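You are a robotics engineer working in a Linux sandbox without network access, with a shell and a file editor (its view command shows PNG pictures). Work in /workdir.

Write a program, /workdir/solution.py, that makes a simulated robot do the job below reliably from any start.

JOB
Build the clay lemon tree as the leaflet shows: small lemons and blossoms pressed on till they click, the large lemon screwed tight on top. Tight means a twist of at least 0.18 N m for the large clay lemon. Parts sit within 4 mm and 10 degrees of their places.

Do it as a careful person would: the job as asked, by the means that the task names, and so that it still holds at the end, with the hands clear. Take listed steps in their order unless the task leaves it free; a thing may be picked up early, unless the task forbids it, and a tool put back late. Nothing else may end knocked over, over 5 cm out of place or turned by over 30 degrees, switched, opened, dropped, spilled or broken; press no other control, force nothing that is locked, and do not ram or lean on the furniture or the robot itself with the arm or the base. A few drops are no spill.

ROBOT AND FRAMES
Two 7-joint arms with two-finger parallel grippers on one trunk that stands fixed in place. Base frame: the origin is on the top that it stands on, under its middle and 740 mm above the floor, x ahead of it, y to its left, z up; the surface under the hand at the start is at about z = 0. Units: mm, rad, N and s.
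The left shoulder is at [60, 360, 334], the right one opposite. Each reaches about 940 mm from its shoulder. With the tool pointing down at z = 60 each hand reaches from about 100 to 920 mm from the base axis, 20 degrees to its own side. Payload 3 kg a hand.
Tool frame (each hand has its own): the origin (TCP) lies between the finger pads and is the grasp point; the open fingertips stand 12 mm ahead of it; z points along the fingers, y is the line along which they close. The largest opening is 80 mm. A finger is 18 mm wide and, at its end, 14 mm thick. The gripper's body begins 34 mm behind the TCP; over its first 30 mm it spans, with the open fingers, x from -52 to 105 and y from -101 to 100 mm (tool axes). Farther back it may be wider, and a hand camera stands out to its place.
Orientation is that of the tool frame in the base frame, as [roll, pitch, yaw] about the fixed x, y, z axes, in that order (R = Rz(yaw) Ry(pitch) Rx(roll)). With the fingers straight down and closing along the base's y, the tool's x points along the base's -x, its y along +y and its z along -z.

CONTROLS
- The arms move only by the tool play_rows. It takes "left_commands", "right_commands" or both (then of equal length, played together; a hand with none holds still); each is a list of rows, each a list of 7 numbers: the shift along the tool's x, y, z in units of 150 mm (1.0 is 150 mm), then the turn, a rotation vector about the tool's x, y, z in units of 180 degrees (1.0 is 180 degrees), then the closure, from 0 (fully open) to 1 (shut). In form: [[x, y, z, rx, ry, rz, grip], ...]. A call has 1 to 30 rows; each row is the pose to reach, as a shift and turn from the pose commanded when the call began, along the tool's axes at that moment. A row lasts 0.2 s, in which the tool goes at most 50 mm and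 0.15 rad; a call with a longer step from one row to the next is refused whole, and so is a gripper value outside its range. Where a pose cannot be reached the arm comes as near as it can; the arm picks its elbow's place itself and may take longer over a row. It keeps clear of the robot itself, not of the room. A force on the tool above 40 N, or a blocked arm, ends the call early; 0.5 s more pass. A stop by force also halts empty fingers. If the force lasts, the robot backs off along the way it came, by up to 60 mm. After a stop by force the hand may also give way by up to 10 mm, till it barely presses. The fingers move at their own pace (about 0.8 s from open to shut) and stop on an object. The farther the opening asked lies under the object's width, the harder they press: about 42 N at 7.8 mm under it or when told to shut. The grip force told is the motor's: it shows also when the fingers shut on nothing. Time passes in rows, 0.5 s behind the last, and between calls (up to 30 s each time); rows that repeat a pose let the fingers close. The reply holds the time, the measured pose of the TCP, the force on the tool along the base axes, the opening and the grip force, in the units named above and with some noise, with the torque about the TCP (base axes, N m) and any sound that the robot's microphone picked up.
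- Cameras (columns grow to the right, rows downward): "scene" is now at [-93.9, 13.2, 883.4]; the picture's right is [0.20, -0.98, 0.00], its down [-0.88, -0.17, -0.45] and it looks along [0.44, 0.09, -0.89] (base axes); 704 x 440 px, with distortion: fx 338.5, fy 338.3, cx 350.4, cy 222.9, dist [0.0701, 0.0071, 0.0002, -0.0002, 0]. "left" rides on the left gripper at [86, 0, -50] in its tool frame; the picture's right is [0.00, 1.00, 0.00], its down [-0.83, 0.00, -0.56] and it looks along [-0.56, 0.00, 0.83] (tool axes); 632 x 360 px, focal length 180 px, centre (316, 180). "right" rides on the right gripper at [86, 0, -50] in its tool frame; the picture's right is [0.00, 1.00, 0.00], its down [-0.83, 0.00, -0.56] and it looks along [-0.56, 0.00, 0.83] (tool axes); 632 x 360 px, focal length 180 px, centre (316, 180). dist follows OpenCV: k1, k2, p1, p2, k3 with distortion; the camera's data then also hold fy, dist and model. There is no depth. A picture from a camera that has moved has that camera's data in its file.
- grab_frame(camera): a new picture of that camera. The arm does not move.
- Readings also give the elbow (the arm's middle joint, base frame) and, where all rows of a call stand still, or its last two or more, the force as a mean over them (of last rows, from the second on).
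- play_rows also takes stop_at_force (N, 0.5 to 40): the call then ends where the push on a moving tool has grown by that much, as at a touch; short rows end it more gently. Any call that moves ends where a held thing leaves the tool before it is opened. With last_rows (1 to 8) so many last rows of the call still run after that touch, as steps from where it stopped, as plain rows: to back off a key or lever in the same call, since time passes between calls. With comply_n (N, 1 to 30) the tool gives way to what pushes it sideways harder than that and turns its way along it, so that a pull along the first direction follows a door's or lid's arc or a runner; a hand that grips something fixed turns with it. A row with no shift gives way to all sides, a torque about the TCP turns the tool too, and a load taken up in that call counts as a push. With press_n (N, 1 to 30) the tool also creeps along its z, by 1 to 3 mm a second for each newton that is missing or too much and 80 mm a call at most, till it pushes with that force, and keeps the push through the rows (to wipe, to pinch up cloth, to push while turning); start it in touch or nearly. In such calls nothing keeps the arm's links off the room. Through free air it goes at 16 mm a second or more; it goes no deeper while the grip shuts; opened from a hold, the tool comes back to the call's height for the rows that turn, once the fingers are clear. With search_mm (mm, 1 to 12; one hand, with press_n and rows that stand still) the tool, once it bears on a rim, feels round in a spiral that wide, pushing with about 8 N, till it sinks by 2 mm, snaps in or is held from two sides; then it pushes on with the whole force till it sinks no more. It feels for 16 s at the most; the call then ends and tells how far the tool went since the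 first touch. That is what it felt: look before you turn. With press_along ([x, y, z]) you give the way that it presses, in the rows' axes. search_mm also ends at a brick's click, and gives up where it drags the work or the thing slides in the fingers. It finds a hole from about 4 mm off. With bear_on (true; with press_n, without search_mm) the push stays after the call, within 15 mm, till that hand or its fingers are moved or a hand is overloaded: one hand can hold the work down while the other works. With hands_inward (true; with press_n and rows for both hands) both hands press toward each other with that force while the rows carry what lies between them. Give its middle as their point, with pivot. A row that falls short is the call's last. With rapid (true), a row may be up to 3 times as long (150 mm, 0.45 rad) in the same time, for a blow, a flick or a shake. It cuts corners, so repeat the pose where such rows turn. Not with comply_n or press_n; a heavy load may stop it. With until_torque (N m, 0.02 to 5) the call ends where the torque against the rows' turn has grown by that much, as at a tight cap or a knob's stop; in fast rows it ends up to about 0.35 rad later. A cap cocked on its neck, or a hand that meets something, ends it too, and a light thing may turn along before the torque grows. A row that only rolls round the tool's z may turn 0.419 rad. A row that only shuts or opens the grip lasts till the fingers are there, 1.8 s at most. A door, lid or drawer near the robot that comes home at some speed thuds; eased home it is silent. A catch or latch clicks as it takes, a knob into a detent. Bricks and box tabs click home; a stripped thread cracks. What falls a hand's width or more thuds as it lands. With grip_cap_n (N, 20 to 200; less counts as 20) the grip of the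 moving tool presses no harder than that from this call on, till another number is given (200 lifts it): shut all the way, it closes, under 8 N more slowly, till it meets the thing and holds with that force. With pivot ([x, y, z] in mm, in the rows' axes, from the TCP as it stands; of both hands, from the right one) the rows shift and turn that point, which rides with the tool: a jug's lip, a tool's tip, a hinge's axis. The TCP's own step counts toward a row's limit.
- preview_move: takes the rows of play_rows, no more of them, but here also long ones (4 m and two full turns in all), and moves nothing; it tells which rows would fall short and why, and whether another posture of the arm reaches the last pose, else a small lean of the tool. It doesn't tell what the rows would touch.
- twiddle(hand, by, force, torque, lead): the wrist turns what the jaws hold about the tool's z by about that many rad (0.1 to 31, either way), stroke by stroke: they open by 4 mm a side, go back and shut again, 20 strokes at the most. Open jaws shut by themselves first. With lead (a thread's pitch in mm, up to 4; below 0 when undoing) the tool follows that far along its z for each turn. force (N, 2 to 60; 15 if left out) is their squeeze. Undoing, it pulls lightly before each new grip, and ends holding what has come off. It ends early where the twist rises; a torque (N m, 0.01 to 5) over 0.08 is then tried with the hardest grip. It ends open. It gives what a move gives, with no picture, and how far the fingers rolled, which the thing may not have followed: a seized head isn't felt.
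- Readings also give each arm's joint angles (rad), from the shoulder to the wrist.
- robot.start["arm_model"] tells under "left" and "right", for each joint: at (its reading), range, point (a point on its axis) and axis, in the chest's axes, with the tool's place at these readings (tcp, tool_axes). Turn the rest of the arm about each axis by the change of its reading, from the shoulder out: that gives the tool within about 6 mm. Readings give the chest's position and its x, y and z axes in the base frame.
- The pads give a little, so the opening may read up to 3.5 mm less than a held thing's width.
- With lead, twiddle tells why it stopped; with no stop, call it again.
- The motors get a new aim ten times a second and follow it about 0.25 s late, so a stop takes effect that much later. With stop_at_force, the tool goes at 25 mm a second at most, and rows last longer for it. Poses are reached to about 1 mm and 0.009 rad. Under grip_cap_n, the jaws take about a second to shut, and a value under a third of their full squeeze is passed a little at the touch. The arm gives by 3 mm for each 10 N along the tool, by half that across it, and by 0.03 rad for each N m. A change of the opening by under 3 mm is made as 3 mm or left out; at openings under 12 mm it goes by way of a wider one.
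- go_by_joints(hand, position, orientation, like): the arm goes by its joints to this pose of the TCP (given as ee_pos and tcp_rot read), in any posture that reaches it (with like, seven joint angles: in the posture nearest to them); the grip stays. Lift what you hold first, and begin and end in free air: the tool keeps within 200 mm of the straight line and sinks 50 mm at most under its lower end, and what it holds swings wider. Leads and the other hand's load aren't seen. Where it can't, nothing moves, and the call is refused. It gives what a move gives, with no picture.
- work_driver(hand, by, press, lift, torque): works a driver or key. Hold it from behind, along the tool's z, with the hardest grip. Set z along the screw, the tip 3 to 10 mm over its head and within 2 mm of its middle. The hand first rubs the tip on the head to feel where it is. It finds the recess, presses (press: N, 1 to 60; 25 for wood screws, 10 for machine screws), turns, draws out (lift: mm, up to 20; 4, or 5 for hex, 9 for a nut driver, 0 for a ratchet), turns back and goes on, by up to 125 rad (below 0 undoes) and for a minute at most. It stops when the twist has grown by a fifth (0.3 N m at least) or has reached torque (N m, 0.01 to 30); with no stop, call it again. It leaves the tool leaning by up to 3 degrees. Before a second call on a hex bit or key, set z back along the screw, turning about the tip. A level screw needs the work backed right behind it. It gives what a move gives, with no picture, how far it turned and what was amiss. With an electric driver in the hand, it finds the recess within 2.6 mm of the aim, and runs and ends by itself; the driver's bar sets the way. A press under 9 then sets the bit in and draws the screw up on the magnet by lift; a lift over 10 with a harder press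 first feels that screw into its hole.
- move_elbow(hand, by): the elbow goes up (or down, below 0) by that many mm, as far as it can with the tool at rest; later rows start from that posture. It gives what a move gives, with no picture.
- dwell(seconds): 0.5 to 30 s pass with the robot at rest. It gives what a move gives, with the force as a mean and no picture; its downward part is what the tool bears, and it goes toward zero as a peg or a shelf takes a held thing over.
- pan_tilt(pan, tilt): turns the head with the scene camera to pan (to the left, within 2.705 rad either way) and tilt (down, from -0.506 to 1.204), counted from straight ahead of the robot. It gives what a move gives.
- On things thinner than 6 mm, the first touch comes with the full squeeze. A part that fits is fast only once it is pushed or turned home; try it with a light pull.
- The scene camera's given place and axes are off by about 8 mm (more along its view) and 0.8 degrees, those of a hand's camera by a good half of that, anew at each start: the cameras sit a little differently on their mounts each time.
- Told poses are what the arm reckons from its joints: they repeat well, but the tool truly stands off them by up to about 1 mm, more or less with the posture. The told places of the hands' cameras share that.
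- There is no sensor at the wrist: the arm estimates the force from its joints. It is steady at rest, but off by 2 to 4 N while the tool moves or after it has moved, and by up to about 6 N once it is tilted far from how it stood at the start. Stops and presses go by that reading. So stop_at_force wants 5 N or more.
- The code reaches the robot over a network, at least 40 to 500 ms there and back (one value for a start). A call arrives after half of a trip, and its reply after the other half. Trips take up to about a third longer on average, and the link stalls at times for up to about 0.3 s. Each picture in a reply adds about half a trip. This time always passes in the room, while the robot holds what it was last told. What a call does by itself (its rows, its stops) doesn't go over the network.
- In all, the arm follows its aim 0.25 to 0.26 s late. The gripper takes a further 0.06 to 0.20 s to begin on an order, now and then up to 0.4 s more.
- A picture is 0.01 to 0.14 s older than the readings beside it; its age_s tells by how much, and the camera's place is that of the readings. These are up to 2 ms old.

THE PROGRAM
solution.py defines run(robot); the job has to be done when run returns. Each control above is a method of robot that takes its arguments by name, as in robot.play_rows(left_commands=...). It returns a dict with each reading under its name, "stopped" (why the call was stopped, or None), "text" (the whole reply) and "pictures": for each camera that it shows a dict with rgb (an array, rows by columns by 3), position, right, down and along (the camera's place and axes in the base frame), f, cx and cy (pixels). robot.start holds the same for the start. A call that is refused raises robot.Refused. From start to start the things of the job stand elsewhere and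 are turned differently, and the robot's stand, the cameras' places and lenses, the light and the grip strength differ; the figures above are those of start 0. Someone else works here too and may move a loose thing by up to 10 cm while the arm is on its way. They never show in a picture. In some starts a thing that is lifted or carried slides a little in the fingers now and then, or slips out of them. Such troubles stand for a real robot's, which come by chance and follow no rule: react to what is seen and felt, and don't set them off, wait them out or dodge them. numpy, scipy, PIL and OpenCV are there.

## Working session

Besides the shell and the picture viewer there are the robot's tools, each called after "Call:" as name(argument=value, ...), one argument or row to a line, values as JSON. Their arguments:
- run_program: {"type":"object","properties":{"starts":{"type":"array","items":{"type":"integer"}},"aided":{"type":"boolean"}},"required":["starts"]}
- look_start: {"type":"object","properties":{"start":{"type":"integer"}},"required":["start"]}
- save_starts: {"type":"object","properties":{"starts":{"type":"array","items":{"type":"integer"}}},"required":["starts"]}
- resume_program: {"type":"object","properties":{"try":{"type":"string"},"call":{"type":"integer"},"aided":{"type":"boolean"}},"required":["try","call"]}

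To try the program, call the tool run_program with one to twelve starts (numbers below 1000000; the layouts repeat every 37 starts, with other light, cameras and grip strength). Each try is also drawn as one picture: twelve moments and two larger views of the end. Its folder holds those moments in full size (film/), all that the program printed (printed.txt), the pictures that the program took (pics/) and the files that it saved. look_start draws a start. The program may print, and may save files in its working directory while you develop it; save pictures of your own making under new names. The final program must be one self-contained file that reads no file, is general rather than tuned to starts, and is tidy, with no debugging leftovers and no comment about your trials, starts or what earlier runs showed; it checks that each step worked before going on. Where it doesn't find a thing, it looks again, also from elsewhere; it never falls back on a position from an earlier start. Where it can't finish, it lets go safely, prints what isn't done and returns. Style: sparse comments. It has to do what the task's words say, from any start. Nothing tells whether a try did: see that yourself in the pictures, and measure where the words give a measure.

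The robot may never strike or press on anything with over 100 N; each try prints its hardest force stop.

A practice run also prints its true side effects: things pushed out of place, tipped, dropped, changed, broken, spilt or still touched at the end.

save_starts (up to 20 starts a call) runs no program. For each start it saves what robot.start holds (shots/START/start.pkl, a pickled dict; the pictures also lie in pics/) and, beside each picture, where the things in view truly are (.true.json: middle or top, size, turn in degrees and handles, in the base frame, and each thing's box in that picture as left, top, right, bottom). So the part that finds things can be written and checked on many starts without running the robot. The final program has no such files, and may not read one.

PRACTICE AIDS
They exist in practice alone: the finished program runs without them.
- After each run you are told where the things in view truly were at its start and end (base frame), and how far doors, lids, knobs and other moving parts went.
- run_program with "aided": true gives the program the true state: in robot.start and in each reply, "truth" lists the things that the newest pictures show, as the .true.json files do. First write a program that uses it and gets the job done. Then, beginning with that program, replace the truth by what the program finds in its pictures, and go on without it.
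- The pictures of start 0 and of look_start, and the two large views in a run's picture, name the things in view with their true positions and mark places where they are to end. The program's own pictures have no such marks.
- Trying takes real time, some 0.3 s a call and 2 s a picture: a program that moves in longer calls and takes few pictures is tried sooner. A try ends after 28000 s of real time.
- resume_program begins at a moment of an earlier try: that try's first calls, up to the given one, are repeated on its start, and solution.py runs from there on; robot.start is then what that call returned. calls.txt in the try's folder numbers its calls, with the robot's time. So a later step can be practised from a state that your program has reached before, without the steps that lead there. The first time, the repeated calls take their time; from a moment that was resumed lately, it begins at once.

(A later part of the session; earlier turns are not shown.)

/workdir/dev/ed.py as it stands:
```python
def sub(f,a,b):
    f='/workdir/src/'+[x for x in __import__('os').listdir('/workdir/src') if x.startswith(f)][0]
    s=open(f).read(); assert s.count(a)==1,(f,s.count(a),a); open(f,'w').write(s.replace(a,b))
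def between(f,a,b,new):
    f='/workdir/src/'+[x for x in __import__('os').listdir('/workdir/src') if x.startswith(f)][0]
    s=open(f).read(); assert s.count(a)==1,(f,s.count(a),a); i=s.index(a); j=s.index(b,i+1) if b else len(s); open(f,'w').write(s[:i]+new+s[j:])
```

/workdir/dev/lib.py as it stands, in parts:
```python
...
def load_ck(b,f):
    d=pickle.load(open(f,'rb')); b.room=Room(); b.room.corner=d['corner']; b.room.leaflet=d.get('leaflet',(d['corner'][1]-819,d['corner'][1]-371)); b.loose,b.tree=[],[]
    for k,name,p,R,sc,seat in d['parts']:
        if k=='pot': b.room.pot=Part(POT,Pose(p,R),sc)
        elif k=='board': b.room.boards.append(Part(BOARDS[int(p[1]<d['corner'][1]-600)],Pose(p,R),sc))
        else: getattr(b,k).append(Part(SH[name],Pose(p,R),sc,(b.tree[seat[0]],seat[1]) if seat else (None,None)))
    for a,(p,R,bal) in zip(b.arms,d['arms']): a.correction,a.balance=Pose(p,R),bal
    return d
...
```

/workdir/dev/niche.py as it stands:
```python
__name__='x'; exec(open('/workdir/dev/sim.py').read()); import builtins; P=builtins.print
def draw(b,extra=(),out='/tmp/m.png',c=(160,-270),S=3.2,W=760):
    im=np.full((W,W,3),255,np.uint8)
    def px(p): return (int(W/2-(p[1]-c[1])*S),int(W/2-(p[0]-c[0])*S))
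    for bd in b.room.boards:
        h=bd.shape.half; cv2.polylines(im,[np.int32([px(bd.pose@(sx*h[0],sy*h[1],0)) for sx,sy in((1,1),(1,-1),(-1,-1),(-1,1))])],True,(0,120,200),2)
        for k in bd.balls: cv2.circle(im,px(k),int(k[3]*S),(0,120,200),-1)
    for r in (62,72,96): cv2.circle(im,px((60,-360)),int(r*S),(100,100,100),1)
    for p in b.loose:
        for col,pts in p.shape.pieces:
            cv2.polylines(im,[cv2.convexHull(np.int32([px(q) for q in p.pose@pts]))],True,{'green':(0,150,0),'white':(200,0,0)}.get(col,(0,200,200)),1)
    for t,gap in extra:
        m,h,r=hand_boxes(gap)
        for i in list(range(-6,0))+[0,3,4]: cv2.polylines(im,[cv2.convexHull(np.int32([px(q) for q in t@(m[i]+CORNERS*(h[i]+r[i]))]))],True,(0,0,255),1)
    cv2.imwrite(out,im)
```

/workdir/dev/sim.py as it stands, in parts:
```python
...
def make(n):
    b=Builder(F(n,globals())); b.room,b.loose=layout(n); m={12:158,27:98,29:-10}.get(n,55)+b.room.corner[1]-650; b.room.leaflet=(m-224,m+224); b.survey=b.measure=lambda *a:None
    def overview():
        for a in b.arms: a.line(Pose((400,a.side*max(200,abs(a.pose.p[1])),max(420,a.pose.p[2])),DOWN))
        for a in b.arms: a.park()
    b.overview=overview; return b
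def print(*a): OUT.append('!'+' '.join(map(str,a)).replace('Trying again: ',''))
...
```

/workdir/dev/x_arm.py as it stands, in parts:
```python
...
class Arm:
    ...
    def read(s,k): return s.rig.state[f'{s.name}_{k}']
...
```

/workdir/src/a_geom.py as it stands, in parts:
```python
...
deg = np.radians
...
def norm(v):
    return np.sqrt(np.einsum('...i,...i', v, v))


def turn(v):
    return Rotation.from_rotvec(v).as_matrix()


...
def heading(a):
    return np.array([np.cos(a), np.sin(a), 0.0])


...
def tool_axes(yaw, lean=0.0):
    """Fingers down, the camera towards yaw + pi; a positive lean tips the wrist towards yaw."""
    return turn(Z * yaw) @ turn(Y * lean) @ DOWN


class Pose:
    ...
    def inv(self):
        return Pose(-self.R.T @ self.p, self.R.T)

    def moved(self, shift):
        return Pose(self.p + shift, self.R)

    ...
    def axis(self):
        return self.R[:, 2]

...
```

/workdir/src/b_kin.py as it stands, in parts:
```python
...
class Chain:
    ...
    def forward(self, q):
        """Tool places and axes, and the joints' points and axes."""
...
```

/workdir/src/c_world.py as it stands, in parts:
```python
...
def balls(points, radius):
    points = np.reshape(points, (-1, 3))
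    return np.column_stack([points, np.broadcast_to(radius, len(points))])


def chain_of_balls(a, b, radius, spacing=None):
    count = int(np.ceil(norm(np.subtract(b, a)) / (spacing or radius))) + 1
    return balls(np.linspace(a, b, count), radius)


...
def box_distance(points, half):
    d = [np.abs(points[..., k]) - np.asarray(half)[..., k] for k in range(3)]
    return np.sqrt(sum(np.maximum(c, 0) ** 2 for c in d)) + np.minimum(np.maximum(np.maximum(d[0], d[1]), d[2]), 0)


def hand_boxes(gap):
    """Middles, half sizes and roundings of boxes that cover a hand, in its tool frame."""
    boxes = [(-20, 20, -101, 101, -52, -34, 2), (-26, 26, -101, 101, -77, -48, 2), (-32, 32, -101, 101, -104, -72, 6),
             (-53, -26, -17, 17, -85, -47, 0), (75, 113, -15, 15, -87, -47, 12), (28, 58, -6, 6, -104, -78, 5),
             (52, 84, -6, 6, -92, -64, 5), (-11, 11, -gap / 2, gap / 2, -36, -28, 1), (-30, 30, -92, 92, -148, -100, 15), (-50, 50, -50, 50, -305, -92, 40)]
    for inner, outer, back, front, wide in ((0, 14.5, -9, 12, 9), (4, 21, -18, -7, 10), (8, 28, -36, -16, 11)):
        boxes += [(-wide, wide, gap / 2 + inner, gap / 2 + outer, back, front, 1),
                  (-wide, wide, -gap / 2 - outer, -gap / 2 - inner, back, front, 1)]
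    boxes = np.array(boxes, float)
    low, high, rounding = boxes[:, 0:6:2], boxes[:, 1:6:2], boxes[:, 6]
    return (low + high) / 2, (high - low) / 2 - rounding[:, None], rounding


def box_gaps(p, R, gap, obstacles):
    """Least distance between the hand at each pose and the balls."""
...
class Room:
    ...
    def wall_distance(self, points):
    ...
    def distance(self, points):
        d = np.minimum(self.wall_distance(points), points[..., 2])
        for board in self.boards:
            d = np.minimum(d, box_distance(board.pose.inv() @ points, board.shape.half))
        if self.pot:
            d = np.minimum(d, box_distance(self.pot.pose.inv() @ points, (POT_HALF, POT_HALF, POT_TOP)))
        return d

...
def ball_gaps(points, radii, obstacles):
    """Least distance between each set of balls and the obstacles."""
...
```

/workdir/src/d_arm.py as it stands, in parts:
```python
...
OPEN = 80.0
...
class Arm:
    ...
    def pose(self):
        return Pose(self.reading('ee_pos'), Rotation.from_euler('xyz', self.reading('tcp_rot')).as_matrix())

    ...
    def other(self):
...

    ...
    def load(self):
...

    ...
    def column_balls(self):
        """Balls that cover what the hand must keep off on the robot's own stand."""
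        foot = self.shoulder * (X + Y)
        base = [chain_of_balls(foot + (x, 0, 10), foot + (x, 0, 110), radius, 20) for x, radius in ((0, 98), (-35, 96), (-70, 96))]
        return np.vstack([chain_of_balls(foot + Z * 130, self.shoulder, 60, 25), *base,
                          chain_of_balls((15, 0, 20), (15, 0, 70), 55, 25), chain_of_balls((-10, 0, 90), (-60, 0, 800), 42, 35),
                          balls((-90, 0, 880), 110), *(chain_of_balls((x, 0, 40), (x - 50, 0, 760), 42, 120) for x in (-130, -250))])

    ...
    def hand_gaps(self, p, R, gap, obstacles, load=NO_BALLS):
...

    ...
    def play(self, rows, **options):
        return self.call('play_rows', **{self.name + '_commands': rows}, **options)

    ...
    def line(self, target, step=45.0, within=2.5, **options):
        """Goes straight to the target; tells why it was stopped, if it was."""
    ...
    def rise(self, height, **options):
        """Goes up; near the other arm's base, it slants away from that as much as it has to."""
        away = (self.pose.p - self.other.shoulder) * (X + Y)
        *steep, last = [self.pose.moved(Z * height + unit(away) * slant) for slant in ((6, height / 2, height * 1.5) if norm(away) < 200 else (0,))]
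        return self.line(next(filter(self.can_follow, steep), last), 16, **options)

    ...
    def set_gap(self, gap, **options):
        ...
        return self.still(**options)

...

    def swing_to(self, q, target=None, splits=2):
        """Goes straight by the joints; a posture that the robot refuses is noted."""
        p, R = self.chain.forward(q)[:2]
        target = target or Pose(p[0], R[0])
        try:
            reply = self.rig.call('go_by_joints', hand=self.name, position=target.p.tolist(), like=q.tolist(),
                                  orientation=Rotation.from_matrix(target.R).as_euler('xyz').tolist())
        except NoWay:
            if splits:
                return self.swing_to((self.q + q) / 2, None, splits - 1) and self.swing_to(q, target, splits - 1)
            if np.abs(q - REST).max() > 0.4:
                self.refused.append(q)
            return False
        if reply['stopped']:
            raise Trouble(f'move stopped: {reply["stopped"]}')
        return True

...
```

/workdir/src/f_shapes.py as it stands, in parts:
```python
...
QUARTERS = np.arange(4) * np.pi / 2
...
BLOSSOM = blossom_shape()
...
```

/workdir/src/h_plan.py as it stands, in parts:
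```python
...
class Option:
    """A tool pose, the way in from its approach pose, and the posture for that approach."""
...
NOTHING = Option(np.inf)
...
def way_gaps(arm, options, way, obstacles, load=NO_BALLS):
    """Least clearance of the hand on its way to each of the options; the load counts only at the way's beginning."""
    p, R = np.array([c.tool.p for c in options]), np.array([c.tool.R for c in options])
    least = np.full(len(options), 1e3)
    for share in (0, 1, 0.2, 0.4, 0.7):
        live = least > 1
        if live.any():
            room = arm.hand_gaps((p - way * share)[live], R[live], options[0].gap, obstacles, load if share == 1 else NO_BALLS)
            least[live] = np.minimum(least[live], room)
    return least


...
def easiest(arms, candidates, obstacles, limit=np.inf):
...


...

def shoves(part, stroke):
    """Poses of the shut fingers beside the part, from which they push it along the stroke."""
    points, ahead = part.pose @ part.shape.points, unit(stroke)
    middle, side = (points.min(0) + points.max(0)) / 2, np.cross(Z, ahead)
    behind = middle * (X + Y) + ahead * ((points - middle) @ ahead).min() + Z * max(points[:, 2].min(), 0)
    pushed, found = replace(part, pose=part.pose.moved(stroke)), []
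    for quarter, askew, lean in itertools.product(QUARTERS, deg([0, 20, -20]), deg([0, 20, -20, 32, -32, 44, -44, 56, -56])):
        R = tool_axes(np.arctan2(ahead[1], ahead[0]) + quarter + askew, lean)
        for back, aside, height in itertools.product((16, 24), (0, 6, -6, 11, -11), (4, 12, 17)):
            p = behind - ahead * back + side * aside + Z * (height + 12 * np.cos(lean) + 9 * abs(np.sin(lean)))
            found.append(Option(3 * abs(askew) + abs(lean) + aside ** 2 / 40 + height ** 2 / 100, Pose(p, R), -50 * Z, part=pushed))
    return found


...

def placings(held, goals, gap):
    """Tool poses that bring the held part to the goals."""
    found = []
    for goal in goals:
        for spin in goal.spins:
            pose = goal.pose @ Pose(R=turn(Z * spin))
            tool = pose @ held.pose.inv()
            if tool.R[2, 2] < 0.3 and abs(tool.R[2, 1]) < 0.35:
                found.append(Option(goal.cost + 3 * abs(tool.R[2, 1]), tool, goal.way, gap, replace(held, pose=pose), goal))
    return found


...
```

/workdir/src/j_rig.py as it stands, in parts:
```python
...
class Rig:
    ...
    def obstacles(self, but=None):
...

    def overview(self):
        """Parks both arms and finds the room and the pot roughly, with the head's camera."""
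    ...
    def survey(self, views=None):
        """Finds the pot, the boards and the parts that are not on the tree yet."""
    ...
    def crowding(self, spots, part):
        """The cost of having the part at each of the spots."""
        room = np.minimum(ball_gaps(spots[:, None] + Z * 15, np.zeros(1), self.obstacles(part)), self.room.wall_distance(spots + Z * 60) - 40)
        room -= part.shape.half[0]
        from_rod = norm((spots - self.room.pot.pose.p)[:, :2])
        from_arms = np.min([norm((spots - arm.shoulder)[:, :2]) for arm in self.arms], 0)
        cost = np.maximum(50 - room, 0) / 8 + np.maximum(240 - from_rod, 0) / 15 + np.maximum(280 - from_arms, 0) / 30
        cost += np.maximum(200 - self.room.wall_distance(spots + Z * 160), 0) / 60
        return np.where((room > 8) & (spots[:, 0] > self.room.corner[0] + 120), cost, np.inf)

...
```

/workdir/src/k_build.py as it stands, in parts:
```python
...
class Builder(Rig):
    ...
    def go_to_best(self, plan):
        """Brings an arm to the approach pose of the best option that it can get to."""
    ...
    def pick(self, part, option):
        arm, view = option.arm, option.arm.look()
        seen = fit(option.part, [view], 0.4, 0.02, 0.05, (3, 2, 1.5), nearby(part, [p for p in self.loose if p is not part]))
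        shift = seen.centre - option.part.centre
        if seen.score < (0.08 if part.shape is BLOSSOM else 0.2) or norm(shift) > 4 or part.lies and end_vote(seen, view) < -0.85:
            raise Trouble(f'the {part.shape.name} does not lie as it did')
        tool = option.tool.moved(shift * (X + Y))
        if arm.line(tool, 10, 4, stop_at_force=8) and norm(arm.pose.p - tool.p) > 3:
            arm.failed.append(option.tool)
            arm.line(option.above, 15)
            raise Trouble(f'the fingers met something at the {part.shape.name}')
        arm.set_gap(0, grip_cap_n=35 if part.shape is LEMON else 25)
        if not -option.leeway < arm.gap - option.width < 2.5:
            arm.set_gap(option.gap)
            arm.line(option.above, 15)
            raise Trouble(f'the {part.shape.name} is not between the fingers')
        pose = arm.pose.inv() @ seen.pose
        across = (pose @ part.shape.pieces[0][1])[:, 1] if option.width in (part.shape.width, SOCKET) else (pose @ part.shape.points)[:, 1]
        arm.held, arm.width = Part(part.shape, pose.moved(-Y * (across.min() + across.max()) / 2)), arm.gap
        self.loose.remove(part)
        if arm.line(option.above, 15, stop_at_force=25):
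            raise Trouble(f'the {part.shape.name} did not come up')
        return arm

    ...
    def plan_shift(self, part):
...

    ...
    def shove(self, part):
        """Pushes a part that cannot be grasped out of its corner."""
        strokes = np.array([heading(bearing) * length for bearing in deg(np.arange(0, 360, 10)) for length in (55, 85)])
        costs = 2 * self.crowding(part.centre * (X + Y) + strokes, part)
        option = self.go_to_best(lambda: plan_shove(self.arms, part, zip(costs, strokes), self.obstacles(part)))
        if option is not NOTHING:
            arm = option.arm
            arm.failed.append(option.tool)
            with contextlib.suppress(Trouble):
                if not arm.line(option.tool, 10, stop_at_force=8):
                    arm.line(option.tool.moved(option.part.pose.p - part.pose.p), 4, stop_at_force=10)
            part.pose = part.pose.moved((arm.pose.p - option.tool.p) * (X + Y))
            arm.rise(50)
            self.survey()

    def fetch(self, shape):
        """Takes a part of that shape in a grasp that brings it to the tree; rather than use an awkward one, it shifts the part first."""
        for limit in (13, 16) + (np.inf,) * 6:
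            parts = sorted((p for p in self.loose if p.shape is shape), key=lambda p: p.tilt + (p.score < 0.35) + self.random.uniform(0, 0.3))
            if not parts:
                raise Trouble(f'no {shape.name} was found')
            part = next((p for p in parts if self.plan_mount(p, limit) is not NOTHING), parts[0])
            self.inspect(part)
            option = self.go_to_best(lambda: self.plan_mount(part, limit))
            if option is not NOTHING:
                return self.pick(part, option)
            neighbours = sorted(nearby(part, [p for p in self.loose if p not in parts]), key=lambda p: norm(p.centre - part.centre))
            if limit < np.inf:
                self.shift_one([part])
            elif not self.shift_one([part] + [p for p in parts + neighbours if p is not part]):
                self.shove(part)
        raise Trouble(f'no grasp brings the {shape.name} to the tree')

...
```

```bash
cd /workdir; cat dev/x_probe2.py; head -c 1500 runs/034_start4/printed.txt; ls runs/034_start4
```

```text
def run(robot):
    import pickle,re
    b=Builder(robot); b.overview(); rnd=np.random.default_rng(0); out=[]
    foot=b.arms[1].shoulder*(X+Y); arm=b.arms[0]
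    def axis_gap(T,gap):
        m,h,r=hand_boxes(gap); loc=(np.array([foot+Z*z for z in range(0,140,20)])-T.p)@T.R
        return (box_distance(loc[:,None]-m,h)-r).min()
    for gap in (0,42):
        arm.set_gap(gap)
        for about,sign in ((0,1),(np.pi,-1),(np.pi/2,0),(-np.pi/2,0)):
            a0=deg(45)
            T0=Pose((230,-230,150),turn(np.cross(Z,heading(a0))*0.5)@tool_axes(a0+about))
            try: arm.travel(T0)
            except Trouble as e: print(e); continue
            for k in range(36):
                a=deg(rnd.uniform(10,60)); lean=rnd.uniform(0.15,1.1); a2=a+rnd.uniform(-.1,.7)
                R=turn(np.cross(Z,heading(a2))*lean)@tool_axes(a2+about)
                z=rnd.choice([18,30]); d=60
                while axis_gap(Pose(foot+heading(a)*d+Z*z,R),gap)<125: d+=2
                now=arm.pose; poses=[Pose(foot+heading(a)*(d-2.5*i)+Z*z,R) for i in range(30)]
                rows=[[*(now.R.T@(T.p-now.p)/150).tolist(),*(turn_of(now.R.T@T.R)/np.pi).tolist(),arm.closure] for T in poses]
                try: t=robot.preview_move(**{arm.name+'_commands':rows})['text']
                except robot.Refused as e: t='REFUSED '+str(e)
                out.append(dict(arm=arm.name,q=arm.q,p=[T.p for T in poses],R=R,text=t,gap=gap,about=about,lean=lean,a=a,a2=a2))
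    arm.park()
    pickle.dump(out,open('probe.pkl','wb')); print(len(out))
288
calls.txt
film.png
log.txt
printed.txt
probe.pkl
solution.py
```

```bash
cd /workdir; cat > /tmp/p1.py <<'E'
exec(open('/workdir/dev/lib.py').read())
import re
D=pickle.load(open('/workdir/runs/034_start4/probe.pkl','rb')); print(D[0]['text'][:900]); foot=np.array((60,-360,0.))
rows=[]
for d in D:
    m=re.search(r"row (\d+): the arm would meet the robot's body",d['text']); f=re.search(r"row (\d+):",d['text'])
    if not m or m.group(1)!=f.group(1) or m.group(1)=='1': continue
    i=int(m.group(1))-1; p=(d['p'][i]+d['p'][i-1])/2
    rows.append((d['about'],d['gap'],np.degrees(d['lean']),p[2],np.degrees(d['a']),np.degrees(d['a2']-d['a']),norm((p-foot)[:2])))
rows=np.array(sorted(rows)); print(len(rows))
for ab in (0,np.pi):
    r=rows[np.abs(rows[:,0]-ab)<.1]; r=r[r[:,5]<18]; r=r[np.argsort(r[:,2])]
    print(ab); print('; '.join(' '.join(f'{v:.0f}' for v in x[1:]) for x in r))
E
python3 /tmp/p1.py
```

```text
left hand would fall short: row 15, 16, 17, 18, 19, 20, 21, 22, 23, 24, 25, 26, 27, 28, 29, 30 (row 15: the arm would meet the robot's body; short by 5.0 mm and 0.0 rad; no clear posture reaches the last pose from here; it does with the tool turned by [-0.314, 0.419, 0.0] rad about the base axes)
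262
0
42 9 30 17 14 195; 42 19 18 35 8 185; 0 19 18 30 -2 183; 42 20 18 34 11 181; 42 21 18 45 1 179; 0 23 30 38 5 177; 42 23 30 52 1 177; 0 23 18 42 -4 174; 0 27 30 13 1 168; 0 27 18 40 12 169; 0 27 30 13 14 167; 0 28 18 57 -1 164; 42 31 30 32 8 163; 42 32 30 19 12 161; 0 32 30 25 -4 158; 42 32 30 43 1 158; 42 35 30 11 3 152; 42 36 18 32 3 150; 0 40 30 28 9 145; 42 41 30 50 0 143; 42 42 30 48 9 141; 0 42 18 47 -4 140; 0 43 30 21 -2 139; 42 43 18 31 12 141; 42 44 18 22 6 136; 42 45 30 16 -5 135; 42 47 18 34 9 133; 42 48 30 40 1 129; 42 49 18 43 2 127; 0 51 30 52 5 123; 0 52 30 33 5 123; 42 53 18 18 -5 121; 0 53 18 54 16 121; 0 55 30 10 -4 115; 42 56 18 49 9 117; 42 57 30 41 2 114; 0 59 18 50 6 111; 0 59 18 41 14 110; 0 60 30 60 15 116
3.141592653589793
42 10 18 58 -3 146; 0 12 18 53 12 146; 42 13 30 54 -5 144; 42 29 18 26 17 128; 42 29 30 28 5 126; 0 29 18 52 9 126; 0 30 30 19 -3 124; 42 34 18 49 0 121; 0 43 18 53 17 113; 42 44 18 53 7 108; 42 52 18 22 15 100; 42 53 18 34 2 96; 42 55 18 48 0 94; 0 55 30 47 6 114; 0 58 18 30 -4 94; 42 60 30 24 -5 111; 0 61 30 41 11 116; 42 61 18 31 15 97; 42 62 30 32 14 120; 42 62 30 31 13 118; 0 62 18 34 3 94
```

```bash
cd /workdir; for s in 29 41 78 51; do echo == $s; awk '/add blossom 10/{f=1} /add long trunk piece 11/{f=0} f' runs/037_start$s/log.txt | grep "< inspect\|> shove\|> pick\|approach.* g0 \|stop_at_force': 10\|grip_cap" | grep -v FAILED | sed "s/ \+/ /g; s/'//g; s/play_rows //; s/ y-\?[0-9.]* s0.*//; s/stop_at_force/saf/; s/left hand out of reach.*/SHORT/; s/ F (.*gap/ gap/" | awk '/< inspect/{ $1="";$4=""; split($0,a,/[( ]+/); k=int(a[5]/3) int(a[6]/3); if(k==last) next; last=k} /shove/{next} {print}' | head -9 | cut -c1-150; done; tail -22 runs/037_start29/log.txt | head -4 | cut -c1-330; grep -n -B6 -m1 "! add" runs/037_start29/log.txt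 | cut -c1-250
```

```text
== 29
 < inspect  blossom(179.2 -289.2 6.3) t68 h-178
 494 approach opt[left c19.7 (194 -304 31) z(-0.26 -0.22 -0.94) x(0.7 0.6 -0.3) g0 lean-83] 
 496 . l {saf: 10} (139.5 -240.2 31.4) gap 0.0
 < inspect  blossom(157.6 -296.9 6.3) t68 h-116
 589 approach opt[left c33.2 (181 -327 31) z(-0.64 -0.53 -0.56) x(-0.4 -0.4 0.8) g0 lean122] 
 591 . l {saf: 10} (173.4 -318.4 31.4) gap 0.0 SHORT
 592 . l {saf: 10} (173.5 -318.4 31.4) gap 0.0 SHORT
 593 . l {saf: 10} (173.5 -318.4 31.4) gap 0.0 SHORT
 594 . l {saf: 10} (173.5 -318.4 31.4) gap 0.0 SHORT
== 41
 < inspect  blossom(170.1 -283.7 6.2) t68 h165
 502 approach opt[left c19.3 (187 -296 31) z(-0.26 -0.22 -0.94) x(0.7 0.6 -0.3) g0 lean-75] 
 504 . l {saf: 10} (178.9 -287.3 32.1) gap 0.0 SHORT
 505 . l {saf: 10} (178.8 -287.3 31.9) gap 0.0 SHORT
 506 . l {saf: 10} (178.9 -287.3 32.0) gap 0.0 SHORT
 507 . l {saf: 10} (178.9 -287.3 32.0) gap 0.0 SHORT
 581 approach opt[left c24.0 (192 -302 31) z(-0.26 -0.22 -0.94) x(0.7 0.6 -0.3) g0 lean-75] 
 583 . l {saf: 10} (162.2 -265.4 32.5) gap 0.0 stopped in row 14 (left hand): touch
 < inspect  blossom(144.9 -292.8 6.3) t68 h-151
== 78
 < inspect  blossom(169.8 -285.1 6.3) t68 h165
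 < inspect  blossom(170.3 -284.6 6.3) t68 h165
 797 approach opt[left c21.1 (179 -303 32) z(-0.34 -0.41 -0.85) x(0.5 0.6 -0.5) g0 lean-78] 
 799 . l {saf: 10} (150.8 -251.3 35.4) gap 0.0 stopped in row 18 (left hand): touch
 < inspect  blossom(147.9 -252.4 6.7) t68 h168
 907 > pick blossom(147.7 -252.4 6.6) t68 h168
 911 . l {grip_cap_n: 25} (139.3 -244.9 15.9) gap 21.0
 < inspect  blossom(345.9 -383.3 6.8) t68 h-158
 935 > pick blossom(345.9 -383.3 6.8) t68 h-158
== 51
 < inspect  blossom(178.0 -309.0 6.8) t68 h-166
 < inspect  blossom(178.1 -308.8 6.8) t68 h-167
 412 approach opt[left c24.9 (179 -347 31) z(-0.78 -0.28 -0.56) x(-0.5 -0.2 0.8) g0 lean124] 
 414 . l {saf: 10} (160.5 -295.6 32.2) gap 0.0
 < inspect  blossom(175.4 -291.9 6.3) t68 h122
 472 approach opt[left c17.9 (197 -310 32) z(-0.60 -0.35 -0.72) x(-0.6 -0.4 0.7) g0 lean49] 
 474 . l {saf: 10} (169.7 -260.1 35.7) gap 0.0 stopped in row 17 (left hand): touch
 < inspect  blossom(147.6 -257.9 23.7) t180 h-172
 < inspect  blossom(148.5 -258.0 23.8) t177 h-168
 688  . play_rows r {'stop_at_force': 15} (175.9 -322.8 31.2) F (5 -4 1) gap 0.0 right hand out of reach, approached as far as the arm can: row 1 (row 1: the arm would meet the robot's body; short by 13.0 mm and 0.0 rad)
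 689  . play_rows r {'stop_at_force': 15} (175.9 -322.8 31.2) F (5 -4 1) gap 0.0 right hand out of reach, approached as far as the arm can: row 1 (row 1: the arm would meet the robot's body; short by 13.0 mm and 0.0 rad)
 690  . play_rows r {'stop_at_force': 15} (175.9 -322.8 31.2) F (5 -4 1) gap 0.0 right hand out of reach, approached as far as the arm can: row 1 (row 1: the arm would meet the robot's body; short by 13.0 mm and 0.0 rad)
 690 ! free_hands Trouble('the right arm fell short')
450- 658   . play_rows r {'stop_at_force': 10} (175.9 -322.8 31.2) F (5 -4 1) gap 0.0 right hand out of reach, approached as far as the arm can: row 1 (row 1: the arm would meet the robot's body; short by 4.0 mm and 0.0 rad)
451- 659   . play_rows r  (175.9 -322.8 31.2) F (5 -4 1) gap 0.0 right hand out of reach, approached as far as the arm can: row 1 (row 1: the arm would meet the robot's body; short by 13.0 mm and 0.0 rad)
452- 660   . play_rows r  (175.9 -322.8 31.2) F (5 -4 1) gap 0.0 right hand out of reach, approached as far as the arm can: row 1 (row 1: the arm would meet the robot's body; short by 13.0 mm and 0.0 rad)
453- 661   . play_rows r  (175.9 -322.8 31.2) F (5 -4 0) gap 0.0 right hand out of reach, approached as far as the arm can: row 1 (row 1: the arm would meet the robot's body; short by 13.0 mm and 0.0 rad)
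454- 662   . play_rows r  (175.9 -322.8 31.2) F (5 -4 1) gap 0.0 right hand out of reach, approached as far as the arm can: row 1 (row 1: the arm would meet the robot's body; short by 13.0 mm and 0.0 rad)
455- 662  ! shove Trouble('the right arm fell short')
456: 662 ! add Trouble('the right arm fell short')
```

```bash
cd /workdir; cat > /tmp/p2.py <<'E'
exec(open('/workdir/dev/lib.py').read())
import re
D=pickle.load(open('/workdir/runs/034_start4/probe.pkl','rb')); foot=np.array((60,-360,0.)); S=[]
for d in D:
    m=re.search(r"row (\d+): the arm would meet the robot's body",d['text']); f=re.search(r"row (\d+):",d['text'])
    if not m or m.group(1)!=f.group(1) or m.group(1)=='1': continue
    i=int(m.group(1))-1; S.append((Pose((d['p'][i]+d['p'][i-1])/2,d['R']),d['gap'],d))
out={}
for T,gap,d in S:
    m,h,r=hand_boxes(gap); zs=np.arange(0,200,4); loc=(foot+Z*zs[:,None]-T.p)@T.R
    g=box_distance(loc[:,None]-m,h)-r; k,b=np.unravel_index(g.argmin(),g.shape)
    out.setdefault(min(b,10),[]).append((g.min(),zs[k],np.degrees(d['a']),np.degrees(d['lean']),np.degrees(d['a2']-d['a']),T.p[2]))
for b in sorted(out):
    a=np.array(out[b]); A=np.column_stack([np.ones(len(a)),a[:,1:5]-a[:,1:5].mean(0)]); c=np.linalg.lstsq(A,a[:,0],rcond=None)[0]
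    print(b,len(a),np.percentile(a[:,0],[0,10,50,90,100]).round(1),'z',a[:,1].min(),a[:,1].max(),'coef z,a,lean,da',c.round(2),'res',(a[:,0]-A@c).std().round(1))
for b in (3,10): a=np.array(out[b]); print(b,'; '.join(' '.join(f'{v:.0f}' for v in x) for x in a[np.argsort(a[:,3])]))
E
python3 /tmp/p2.py
```

```text
0 113 [ 92.   93.9  96.1  98.1 114.8] z 76.0 136.0 coef z,a,lean,da [ 9.606e+01 -1.000e-02  6.000e-02  2.000e-02 -5.000e-02] res 2.3
1 25 [90.3 91.  93.3 95.9 97.8] z 84.0 120.0 coef z,a,lean,da [ 9.376e+01 -3.000e-02  9.000e-02  1.400e-01 -2.000e-01] res 0.8
3 17 [100.3 100.3 101.5 102.4 103.7] z 72.0 100.0 coef z,a,lean,da [ 1.0155e+02 -2.0000e-02  3.0000e-02  6.0000e-02 -5.0000e-02] res 0.5
4 62 [ 91.1  92.5  95.1  98.5 122.9] z 92.0 148.0 coef z,a,lean,da [ 9.602e+01 -2.000e-02  9.000e-02 -6.000e-02  1.900e-01] res 3.5
10 45 [ 79.   82.4  97.2 101.8 103. ] z 16.0 56.0 coef z,a,lean,da [ 9.457e+01  6.000e-01  9.000e-02 -2.000e-01  7.000e-02] res 4.7
3 100 84 52 9 27 30; 102 72 58 10 -3 18; 102 76 53 12 12 18; 102 88 54 13 -5 30; 100 88 51 15 33 30; 100 88 52 16 29 30; 101 80 43 21 21 18; 102 84 49 23 20 18; 102 84 44 26 27 18; 101 84 26 29 17 18; 102 96 28 29 5 30; 102 84 52 29 9 18; 101 96 19 30 -3 30; 101 84 51 31 32 18; 104 88 49 34 0 18; 100 100 14 36 28 30; 100 88 33 36 30 18
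10 101 16 39 39 31 18; 97 28 20 39 22 30; 91 16 47 39 39 18; 97 28 20 40 22 30; 98 28 38 41 33 30; 91 16 54 41 30 18; 95 16 53 43 17 18; 94 16 53 44 7 18; 98 28 40 44 36 30; 97 28 51 45 38 30; 96 28 17 45 27 30; 95 28 24 47 38 30; 87 16 58 48 36 18; 87 16 22 48 18 18; 95 28 10 51 39 30; 82 16 22 52 15 18; 84 16 34 53 2 18; 99 28 33 54 18 30; 97 16 36 54 24 18; 82 20 48 55 0 18; 102 40 38 55 -2 18; 85 20 47 55 35 18; 99 32 47 55 6 30; 102 52 36 57 11 30; 103 40 51 57 5 18; 79 20 30 58 -4 18; 82 20 30 58 20 18; 98 32 34 58 29 30; 94 20 51 58 22 18; 99 32 28 58 29 30; 95 20 50 59 6 18; 93 20 41 59 14 18; 102 44 11 59 5 18; 97 32 24 60 -5 30; 99 32 60 60 15 30; 99 32 41 61 11 30; 101 32 55 61 22 30; 79 20 31 61 15 18; 100 32 14 62 20 30; 102 32 32 62 14 30; 100 32 31 62 13 30; 79 20 34 62 3 18; 102 56 32 63 34 30; 100 32 29 63 39 30; 101 32 34 63 30 30
```

```bash
cd /workdir; python3 - <<'E'
exec(open('dev/ed.py').read())
sub('c_',"(-53, -26, -17, 17, -85, -47, 0)","(-58, -26, -17, 17, -85, -45, 0)")
sub('d_',"return np.vstack([chain_of_balls(foot + Z * 130, self.shoulder, 60, 25), *base,","return np.vstack([chain_of_balls(foot + Z * 130, self.shoulder, 60, 25), *base, balls(foot + Z * 35, 104),")
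sub('d_',"((0, 98), (-35, 96), (-70, 96))","((0, 99), (-35, 96), (-70, 96))")
sub('d_','''near the other arm's base, it slants away from that as much as it has to."""
        away = (self.pose.p - self.other.shoulder) * (X + Y)''','''near an arm's base, it slants away from that as much as it has to."""
        away = min(((self.pose.p - arm.shoulder) * (X + Y) for arm in self.rig.arms), key=norm)''')
between('d_',"    def swing_to(self","        try:\n",'''    def swing_to(self, q, target=None, splits=2):
        """Goes straight by the joints, in legs that give the robot no cause for a detour; a posture that it refuses is noted."""
        p, R = self.chain.forward(np.linspace(self.q, q, 13))[:2]
        if norm(p - np.linspace(p[0], p[-1], 13)).max() > 120 or p[:, 2].min() < min(p[0, 2], p[-1, 2]) - 30:
            return self.swing_to((self.q + q) / 2, None, splits) and self.swing_to(q, target, splits)
        target = target or Pose(p[-1], R[-1])
''')
E
cat > /tmp/p3.py <<'E'
exec(open('/workdir/dev/niche.py').read())
import re
b=make(4); D=pickle.load(open('/workdir/runs/034_start4/probe.pkl','rb')); out={}
for d in D:
    m=re.search(r"row (\d+): the arm would meet the robot's body",d['text']); f=re.search(r"row (\d+):",d['text'])
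    if not m or m.group(1)!=f.group(1) or m.group(1)=='1': continue
    i=int(m.group(1))-1; p=(d['p'][i]+d['p'][i-1])/2
    out.setdefault(round(d['about'],1),[]).append(box_gaps(p[None],d['R'][None],d['gap'],b.arms[1].column-(0,0,0,2))[0])
for k,v in out.items(): P(k,np.percentile(v,[0,10,50,90,97,100]).round(1))
E
python3 /tmp/p3.py
```

```text
0 [-7.4 -3.3 -0.1  3.8  6.8 26.1]
3.1 [-21.4 -18.   -3.5   0.1   0.7   1.4]
1.6 [-6.5 -3.9 -1.   1.3  1.8  2.7]
-1.6 [-6.7 -4.2 -0.9  1.7  2.7 19.1]
```

```bash
cd /workdir; python3 - <<'E'
exec(open('dev/ed.py').read())
sub('d_',"foot + (x, 0, 110), radius, 20)","foot + (x, 0, 135), radius, 21)")
E
python3 /tmp/p3.py; cat > /tmp/r1.py <<'E'
exec(open('/workdir/dev/niche.py').read())
rnd=np.random.default_rng(0)
def pose_of(part,v,flip,gap):
    bearing,askew,lean,roll,aside,height=v; pts=part.pose@part.shape.points; mid=part.pose@(Z*part.shape.height/2)
    a=bearing+askew; ahead=heading(a); side=np.cross(Z,ahead)
    R=turn(-side*roll)@tool_axes(a+flip*np.pi/2,lean); y=R[:,1]*np.sign(R[:,1]@ahead)
    corners=np.array([R@(x,0,12)-y*t for x in(-9,9) for t in(0,14.5)])
    pad=mid*(X+Y)+side*aside+ahead*(((pts-mid)@ahead).min()-3)-R[:,2]*6*(X+Y)+Z*(height-corners[:,2].min())
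    return Pose(pad+y*gap/2,R)
def score(b,part,V,flip,gap,obs):
    T=[pose_of(part,v,flip,gap) for v in V]; p=np.array([t.p for t in T]); R=np.array([t.R for t in T]); st=np.array([heading(v[0]) for v in V])
    g=b.arms[0].hand_gaps(p,R,gap,np.vstack([obs,part.balls-(0,0,0,2)]))
    for k in(10,25,45): g=np.minimum(g,b.arms[0].hand_gaps(p+st*k,R,28,obs))
    return g,T
for n,f in ((4,'037_start41'),(14,'037_start51'),(29,'037_start29')):
    b=make(n); b.overview(); load_ck(b,f'/workdir/runs/{f}/ck10.pkl')
    part=min([p for p in b.loose if p.shape is BLOSSOM],key=lambda p:norm(p.centre-(160,-310,0))); obs=b.obstacles(part)
    for gap,flip in itertools.product((80,),(1,-1)):
        lo=np.array([deg(90),deg(-25),-1.05,-0.1,-4,2]); hi=np.array([deg(135),deg(25),1.05,.35,4,10])
        V=rnd.uniform(lo,hi,(600,6))
        for it in range(6):
            g,T=score(b,part,V,flip,gap,obs); o=np.argsort(-g); best=V[o[0]]; t=T[o[0]]
            V=np.vstack([best,np.clip(V[o[rnd.integers(12,size=200)]]+rnd.normal(0,1,(200,6))*(hi-lo)*.1*.7**it,lo,hi)])
        P(n,gap,flip,g.max().round(1),np.degrees(best[:4]).round(),best[4:].round(),t.p.round(),t.axis.round(2),t.R[:,0].round(2))
E
time python3 /tmp/r1.py
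```

```text
0 [-7.4 -4.7 -2.   1.8  4.3 26. ]
3.1 [-21.4 -18.   -3.5   0.2   0.9   1.6]
1.6 [-6.3 -4.3 -1.2  1.   1.2  2.9]
-1.6 [-6.4 -4.3 -1.4  1.   2.5 18.1]
4 80 1 7.1 [106.  -0. -26.   7.] [-4. 10.] [ 160. -255.   31.] [-0.45 -0.01 -0.89] [ 0.86  0.29 -0.43]
4 80 -1 7.1 [90.  6. 44.  3.] [-4.  8.] [ 166. -255.   26.] [-0.7  -0.03 -0.72] [-0.71 -0.11  0.7 ]
14 80 1 2.0 [ 98.  -8. -30.   5.] [-4.  9.] [ 175. -292.   28.] [-0.51  0.08 -0.86] [ 0.86  0.04 -0.5 ]
14 80 -1 3.6 [117. -20.  56.  19.] [-2. 10.] [ 173. -292.   41.] [-0.85  0.07 -0.53] [-0.52 -0.33  0.79]
29 80 1 5.8 [105. -16. -35.  19.] [-3. 10.] [ 177. -270.   42.] [-0.56  0.27 -0.78] [ 0.83  0.17 -0.54]
29 80 -1 6.0 [101. -11.  46.   1.] [-3. 10.] [ 178. -266.   26.] [-0.72  0.02 -0.69] [-0.69 -0.02  0.72]
real	0m3.687s
user	0m3.629s
sys	0m0.245s
```

```bash
cd /workdir; python3 - <<'E'
exec(open('dev/ed.py').read())
between('h_',"def shoves(part, stroke):","def placings(",'''def shove_option(part, gap, flip, bearing, length, askew, lean, roll, x, z):
    """A finger behind the part, to push it with the spot x, z of its face: the inner one if the hand is open."""
    yaw = bearing + askew - np.pi / 2
    R = turn(heading(yaw) * roll) @ tool_axes(yaw + flip, lean)
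    points, push = part.pose @ part.shape.points, R[:, 1] * np.cos(flip)
    rear = points[np.argmin(points @ push)]
    aim = (rear + part.pose @ (Z * part.shape.height / 2)) / 2
    p = aim + push * ((rear - aim) @ push + (gap / 2 - 4 if gap else -24)) - R @ (x, 0, z)
    cost = 15 * askew ** 2 + 10 * roll ** 2 + (x / 3) ** 2 + (max(z - 6, 0) / 2) ** 2 + 3 * (not gap)
    return Option(cost, Pose(p, R), -50 * Z, gap, replace(part, pose=part.pose.moved(heading(bearing) * length)))


def plan_shove(rig, part):
    """A stroke that takes the part to a more open place without it or the hand meeting anything, found by a narrowing random search."""
    low, high = np.array([(-4, 4), (35, 80), (-0.45, 0.45), (-1.05, 1.05), (-0.15, 0.35), (-10, 10), (0, 15)]).T
    obstacles, cover, arm, found = rig.obstacles(part), part.balls + (0, 0, 3, 0), rig.arms[0], []

    def part_gaps(strokes):
        paths = [cover[:, :3] + strokes[:, None] * share for share in np.linspace(0, 1, 9)]
        return np.min([np.minimum((rig.room.distance(path) - cover[:, 3]).min(1), ball_gaps(path, cover[:, 3], obstacles)) for path in paths], 0)

    allowance = 4 - min(part_gaps(np.zeros((1, 3)))[0], 2)
    for gap, flip in itertools.product((OPEN, 0.0), (0, np.pi)):
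        trials = rig.random.uniform(low, high, (1500, len(low)))
        for spread in 0.08 * 0.7 ** np.arange(8):
            options = [shove_option(part, gap, flip, *trial) for trial in trials]
            strokes = np.array([option.part.pose.p - part.pose.p for option in options])
            shut = [replace(option, gap=min(gap, part.shape.width)) for option in options]
            room = np.minimum(way_gaps(arm, options, -50 * Z, obstacles), way_gaps(arm, shut, -strokes, obstacles))
            least = np.minimum(room, part_gaps(strokes) + allowance)
            costs = np.minimum(2 * rig.crowding(part.centre * (X + Y) + strokes, part), 40) + [option.cost for option in options]
            costs += 0.2 * np.maximum(6 - room, 0) ** 2 + 6 * np.maximum(2 - least, 0)
            found += [replace(option, cost=cost) for option, cost, spare in zip(options, costs, least) if spare > 1]
            trials = trials[np.argsort(costs)[rig.random.integers(15, size=250)]]
            trials = np.clip(rig.random.normal(trials, spread * (high - low)), low, high)
    return easiest(rig.arms, found, np.vstack([obstacles, part.balls - (0, 0, 0, 3)]))


''')
between('k_',"        strokes = np.array([heading(bearing) * length","    def fetch(",'''        option = self.go_to_best(lambda: plan_shove(self, part))
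        if option is not NOTHING:
            arm = option.arm
            arm.failed.append(option.tool)
            with contextlib.suppress(Trouble):
                if not arm.line(option.tool, 10, stop_at_force=8):
                    arm.set_gap(0, grip_cap_n=25)
                    arm.line(option.tool.moved(option.part.pose.p - part.pose.p), 4, stop_at_force=12)
            if arm.gap > 3:
                arm.set_gap(arm.gap + 14)
            part.pose = part.pose.moved((arm.pose.p - option.tool.p) * (X + Y))
            arm.rise(50)
            self.survey()

''')
sub('k_','"""Pushes a part that cannot be grasped out of its corner."""','"""Pushes or rakes a part that cannot be grasped out of its corner."""')
E
cat > /tmp/r2.py <<'E'
exec(open('/workdir/dev/niche.py').read())
ims=[]
for n,f in ((4,'037_start41'),(14,'037_start51'),(29,'037_start29')):
    b=make(n); b.overview(); load_ck(b,f'/workdir/runs/{f}/ck10.pkl')
    part=min([p for p in b.loose if p.shape is BLOSSOM],key=lambda p:norm(p.centre-(160,-310,0))); t=time.time(); P(n,'shift',b.plan_shift(part).cost,round(time.time()-t))
    for k in range(2):
        t=time.time(); o=plan_shove(b,part)
        if o is NOTHING: P(n,'nothing'); continue
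        P(n,round(time.time()-t),o.arm.name,round(o.cost,1),o.gap,o.tool.p.round(),o.tool.axis.round(2),o.tool.R[:,0].round(2),(o.part.pose.p-part.pose.p).round(),'mid in tool',(o.tool.inv()@(part.pose@(Z*15))).round(),'room',o.arm.hand_gaps(o.tool.p[None],o.tool.R[None],o.gap,b.obstacles(part)).round(1))
E
time python3 /tmp/r2.py
```

```text
4 shift inf 9
4 10 left 16.4 80.0 [ 160. -256.   21.] [-0.37 -0.02 -0.93] [ 0.91  0.19 -0.37] [-5. 40.  0.] mid in tool [-4. 24. 10.] room [4.3]
4 7 left 12.2 80.0 [ 159. -256.   17.] [-0.28 -0.06 -0.96] [ 0.94  0.19 -0.29] [-3. 74.  0.] mid in tool [-6. 24.  7.] room [3.]
14 shift inf 8
14 2 left 40.3 80.0 [ 175. -292.   18.] [-0.45 -0.01 -0.89] [ 0.89  0.02 -0.45] [-5. 40.  0.] mid in tool [-7. 20. 11.] room [1.1]
14 nothing
29 shift 31.534266447975806 9
29 8 left 10.2 80.0 [ 167. -266.   21.] [-0.39 -0.04 -0.92] [ 0.92  0.1  -0.39] [-15.  57.   0.] mid in tool [ 0. 22.  9.] room [6.2]
29 8 left 10.4 80.0 [ 170. -267.   20.] [-0.32 -0.01 -0.95] [ 0.95  0.04 -0.32] [-10.  63.   0.] mid in tool [-3. 22.  9.] room [5.6]
real	1m4.377s
user	1m1.982s
sys	0m0.092s
```

```bash
cd /workdir; cat > /tmp/r3.py <<'E'
exec(open('/workdir/dev/niche.py').read())
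np.set_printoptions(precision=2,suppress=True,linewidth=170)
b=rig=make(14); b.overview(); load_ck(b,f'/workdir/runs/037_start51/ck10.pkl')
part=min([p for p in b.loose if p.shape is BLOSSOM],key=lambda p:norm(p.centre-(160,-310,0))); obs=b.obstacles(part); arm=b.arms[0]
P(b.room.boards[1].pose.p,part.pose.p)
low, high = np.array([(1.3, 2.4), (35, 80), (-0.45, 0.45), (-1.05, 1.05), (-0.15, 0.35), (-10, 10), (0, 15)]).T
for gap,flip,xm,zm in itertools.product((OPEN,),(0,np.pi),(4,10),(10,15)):
    low[5],high[5],high[6]=-xm,xm,zm
    trials=rig.random.uniform(low,high,(1000,7))
    for spread in 0.1*0.75**np.arange(12):
        options=[shove_option(part,gap,flip,*t) for t in trials]; strokes=np.array([o.part.pose.p-part.pose.p for o in options])
        shut=[replace(o,gap=28) for o in options]; r1=way_gaps(arm,options,-50*Z,obs); r2=way_gaps(arm,shut,-strokes,obs); room=np.minimum(r1,r2); i=room.argmax(); best=trials[i]; o=options[i]
        trials=np.clip(rig.random.normal(trials[np.argsort(-room)[rig.random.integers(15,size=250)]],spread*(high-low)),low,high)
    P(flip,xm,zm,round(r1[i],1),round(r2[i],1),round(o.cost),best,o.tool.p.round())
E
time python3 /tmp/r3.py
```

```text
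[ 328.06 -207.08    0.27] [ 177.98 -308.94    6.75]
0 4 10 -1.3 -1.3 5 [ 1.42 73.58  0.08  0.75 -0.03  3.16  9.97] [ 176. -293.   15.]
0 4 15 1.0 1.0 22 [ 1.88 63.28 -0.33  0.79 -0.02  0.75 15.  ] [ 176. -292.   20.]
0 10 10 -1.6 -1.7 17 [ 2.4  56.15 -0.35  0.95  0.35 -9.37 10.  ] [ 157. -297.   33.]
0 10 15 1.0 1.0 21 [ 1.55 35.2  -0.05  0.77 -0.    2.85 15.  ] [ 179. -293.   19.]
3.141592653589793 4 10 0.3 0.3 7 [ 1.83 47.7  -0.29 -0.48 -0.   -3.97  9.98] [ 174. -292.   18.]
3.141592653589793 4 15 1.0 1.0 20 [ 2.08 58.76 -0.44 -0.53  0.05 -3.29 14.1 ] [ 173. -291.   22.]
3.141592653589793 10 10 1.0 1.0 8 [ 1.89 46.9  -0.38 -0.47  0.   -5.66  9.09] [ 175. -293.   16.]
3.141592653589793 10 15 1.5 1.0 26 [ 1.34 73.43  0.13 -0.5   0.14 -7.8  14.78] [ 181. -295.   23.]
real	0m5.118s
user	0m5.209s
sys	0m0.048s
```

```bash
cd /workdir; python3 - <<'E'
exec(open('dev/ed.py').read())
sub('h_',"live = least > 1","live = least > -2")
sub('h_',"(-10, 10), (0, 15)]","(-10, 10), (0, 22)]")
sub('h_',"(max(z - 6, 0) / 2) ** 2","(max(z - 5, 0) / 3) ** 2")
sub('h_',"6 * np.maximum(2 - least, 0)","10 * np.maximum(2 - least, 0)")
E
sed -i 's/(10,15))/(12,16,22))/; s/(4,10)/(7,)/' /tmp/r3.py; python3 /tmp/r3.py; sed -i 's/range(2)/range(4 if n==14 else 1)/; s/; t=time.time(); P(n,.shift.*//' /tmp/r2.py; python3 /tmp/r2.py
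```

```text
[ 328.06 -207.08    0.27] [ 177.98 -308.94    6.75]
0 7 12 -2.0 -2.0 8 [ 1.4  69.62  0.05  0.76  0.03  4.87 12.  ] [ 180. -294.   17.]
0 7 16 -2.0 -2.0 14 [ 1.6  79.82  0.06  0.88  0.07 -2.75 15.72] [ 172. -292.   25.]
0 7 22 4.6 4.6 39 [ 2.07 37.66 -0.38  0.87  0.02 -6.36 21.98] [ 174. -291.   30.]
3.141592653589793 7 12 1.3 1.3 10 [ 1.67 35.04 -0.09 -0.46 -0.01 -6.58 11.96] [ 176. -292.   18.]
3.141592653589793 7 16 2.5 2.5 15 [ 1.71 38.07 -0.09 -0.48 -0.03 -4.25 15.91] [ 174. -291.   22.]
3.141592653589793 7 22 3.2 3.2 33 [ 1.45 36.22  0.29 -0.58  0.2  -0.49 21.89] [ 173. -293.   33.]
4 8 left 12.7 80.0 [ 159. -256.   19.] [-0.33 -0.08 -0.94] [ 0.91  0.23 -0.34] [-9. 55.  0.] mid in tool [-6. 23. 10.] room [4.9]
14 4 left 38.9 80.0 [ 178. -327.   32.] [-0.51 -0.32 -0.8 ] [ 0.84 -0.02 -0.53] [  7. -35.   0.] mid in tool [ -1. -22.  18.] room [3.1]
14 6 left 42.6 0.0 [ 204. -323.   26.] [-0.41 -0.58 -0.71] [-0.42 -0.57  0.71] [-35.  58.   0.] mid in tool [ 1. 38. 19.] room [2.3]
14 5 left 40.6 0.0 [ 185. -282.   28.] [-0.71  0.28 -0.64] [-0.66  0.05  0.75] [ 15. -75.   0.] mid in tool [  0. -36.  16.] room [1.8]
14 5 left 39.8 0.0 [ 200. -326.   29.] [-0.46 -0.58 -0.67] [-0.51 -0.44  0.74] [-28.  53.   0.] mid in tool [-1. 37. 20.] room [4.7]
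29 9 left 13.9 80.0 [ 168. -266.   24.] [-0.68 -0.13 -0.72] [-0.72 -0.07  0.69] [-11.  64.   0.] mid in tool [ -4. -22.  12.] room [6.8]
```

```bash
cd /workdir; python3 - <<'E'
exec(open('dev/ed.py').read())
sub('h_',"[(-4, 4), (35, 80)","[(-0.8, 0.8), (35, 80)")
sub('h_',"""    for gap, flip in itertools.product((OPEN, 0.0), (0, np.pi)):
        trials = rig.random.uniform(low, high, (1500, len(low)))
        for spread in 0.08 * 0.7 ** np.arange(8):
            options = [shove_option(part, gap, flip, *trial) for trial in trials]""","""    for gap, flip, quarter in itertools.product((OPEN, 0.0), (0, np.pi), QUARTERS):
        trials = rig.random.uniform(low, high, (500, len(low)))
        for spread in 0.1 * 0.75 ** np.arange(9):
            options = [shove_option(part, gap, flip, quarter + bearing, *rest) for bearing, *rest in trials]""")
sub('h_',"rig.random.integers(15, size=250)","rig.random.integers(10, size=120)")
sub('j_',"cost += np.maximum(200 - self.room.wall_distance(spots + Z * 160), 0) / 60","cost += np.maximum(160 - from_arms, 0) / 5 + np.maximum(200 - self.room.wall_distance(spots + Z * 160), 0) / 60")
E
python3 /tmp/r2.py
```

```text
4 16 left 11.4 80.0 [ 159. -256.   19.] [-0.33 -0.06 -0.94] [ 0.93  0.18 -0.33] [-8. 76.  0.] mid in tool [-5. 24.  9.] room [4.5]
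14 8 left 45.2 80.0 [ 175. -291.   25.] [-0.45 -0.04 -0.89] [ 0.89  0.01 -0.45] [ 1. 47.  0.] mid in tool [-4. 20. 17.] room [2.2]
14 7 left 49.3 0.0 [ 188. -335.   36.] [-0.61 -0.54 -0.58] [-0.55 -0.25  0.8 ] [-15.  44.   0.] mid in tool [-12.  36.  16.] room [4.2]
14 6 left 55.9 0.0 [ 190. -337.   28.] [-0.63 -0.45 -0.64] [-0.54 -0.35  0.77] [-12.  39.   0.] mid in tool [-7. 36. 14.] room [2.]
14 6 left 50.6 0.0 [ 187. -337.   35.] [-0.63 -0.51 -0.59] [-0.53 -0.27  0.8 ] [-7. 37.  0.] mid in tool [-13.  35.  14.] room [3.3]
29 11 left 9.4 80.0 [ 169. -266.   21.] [-0.69 -0.05 -0.73] [-0.72 -0.08  0.69] [-5. 69.  0.] mid in tool [ -2. -22.   9.] room [5.4]
```

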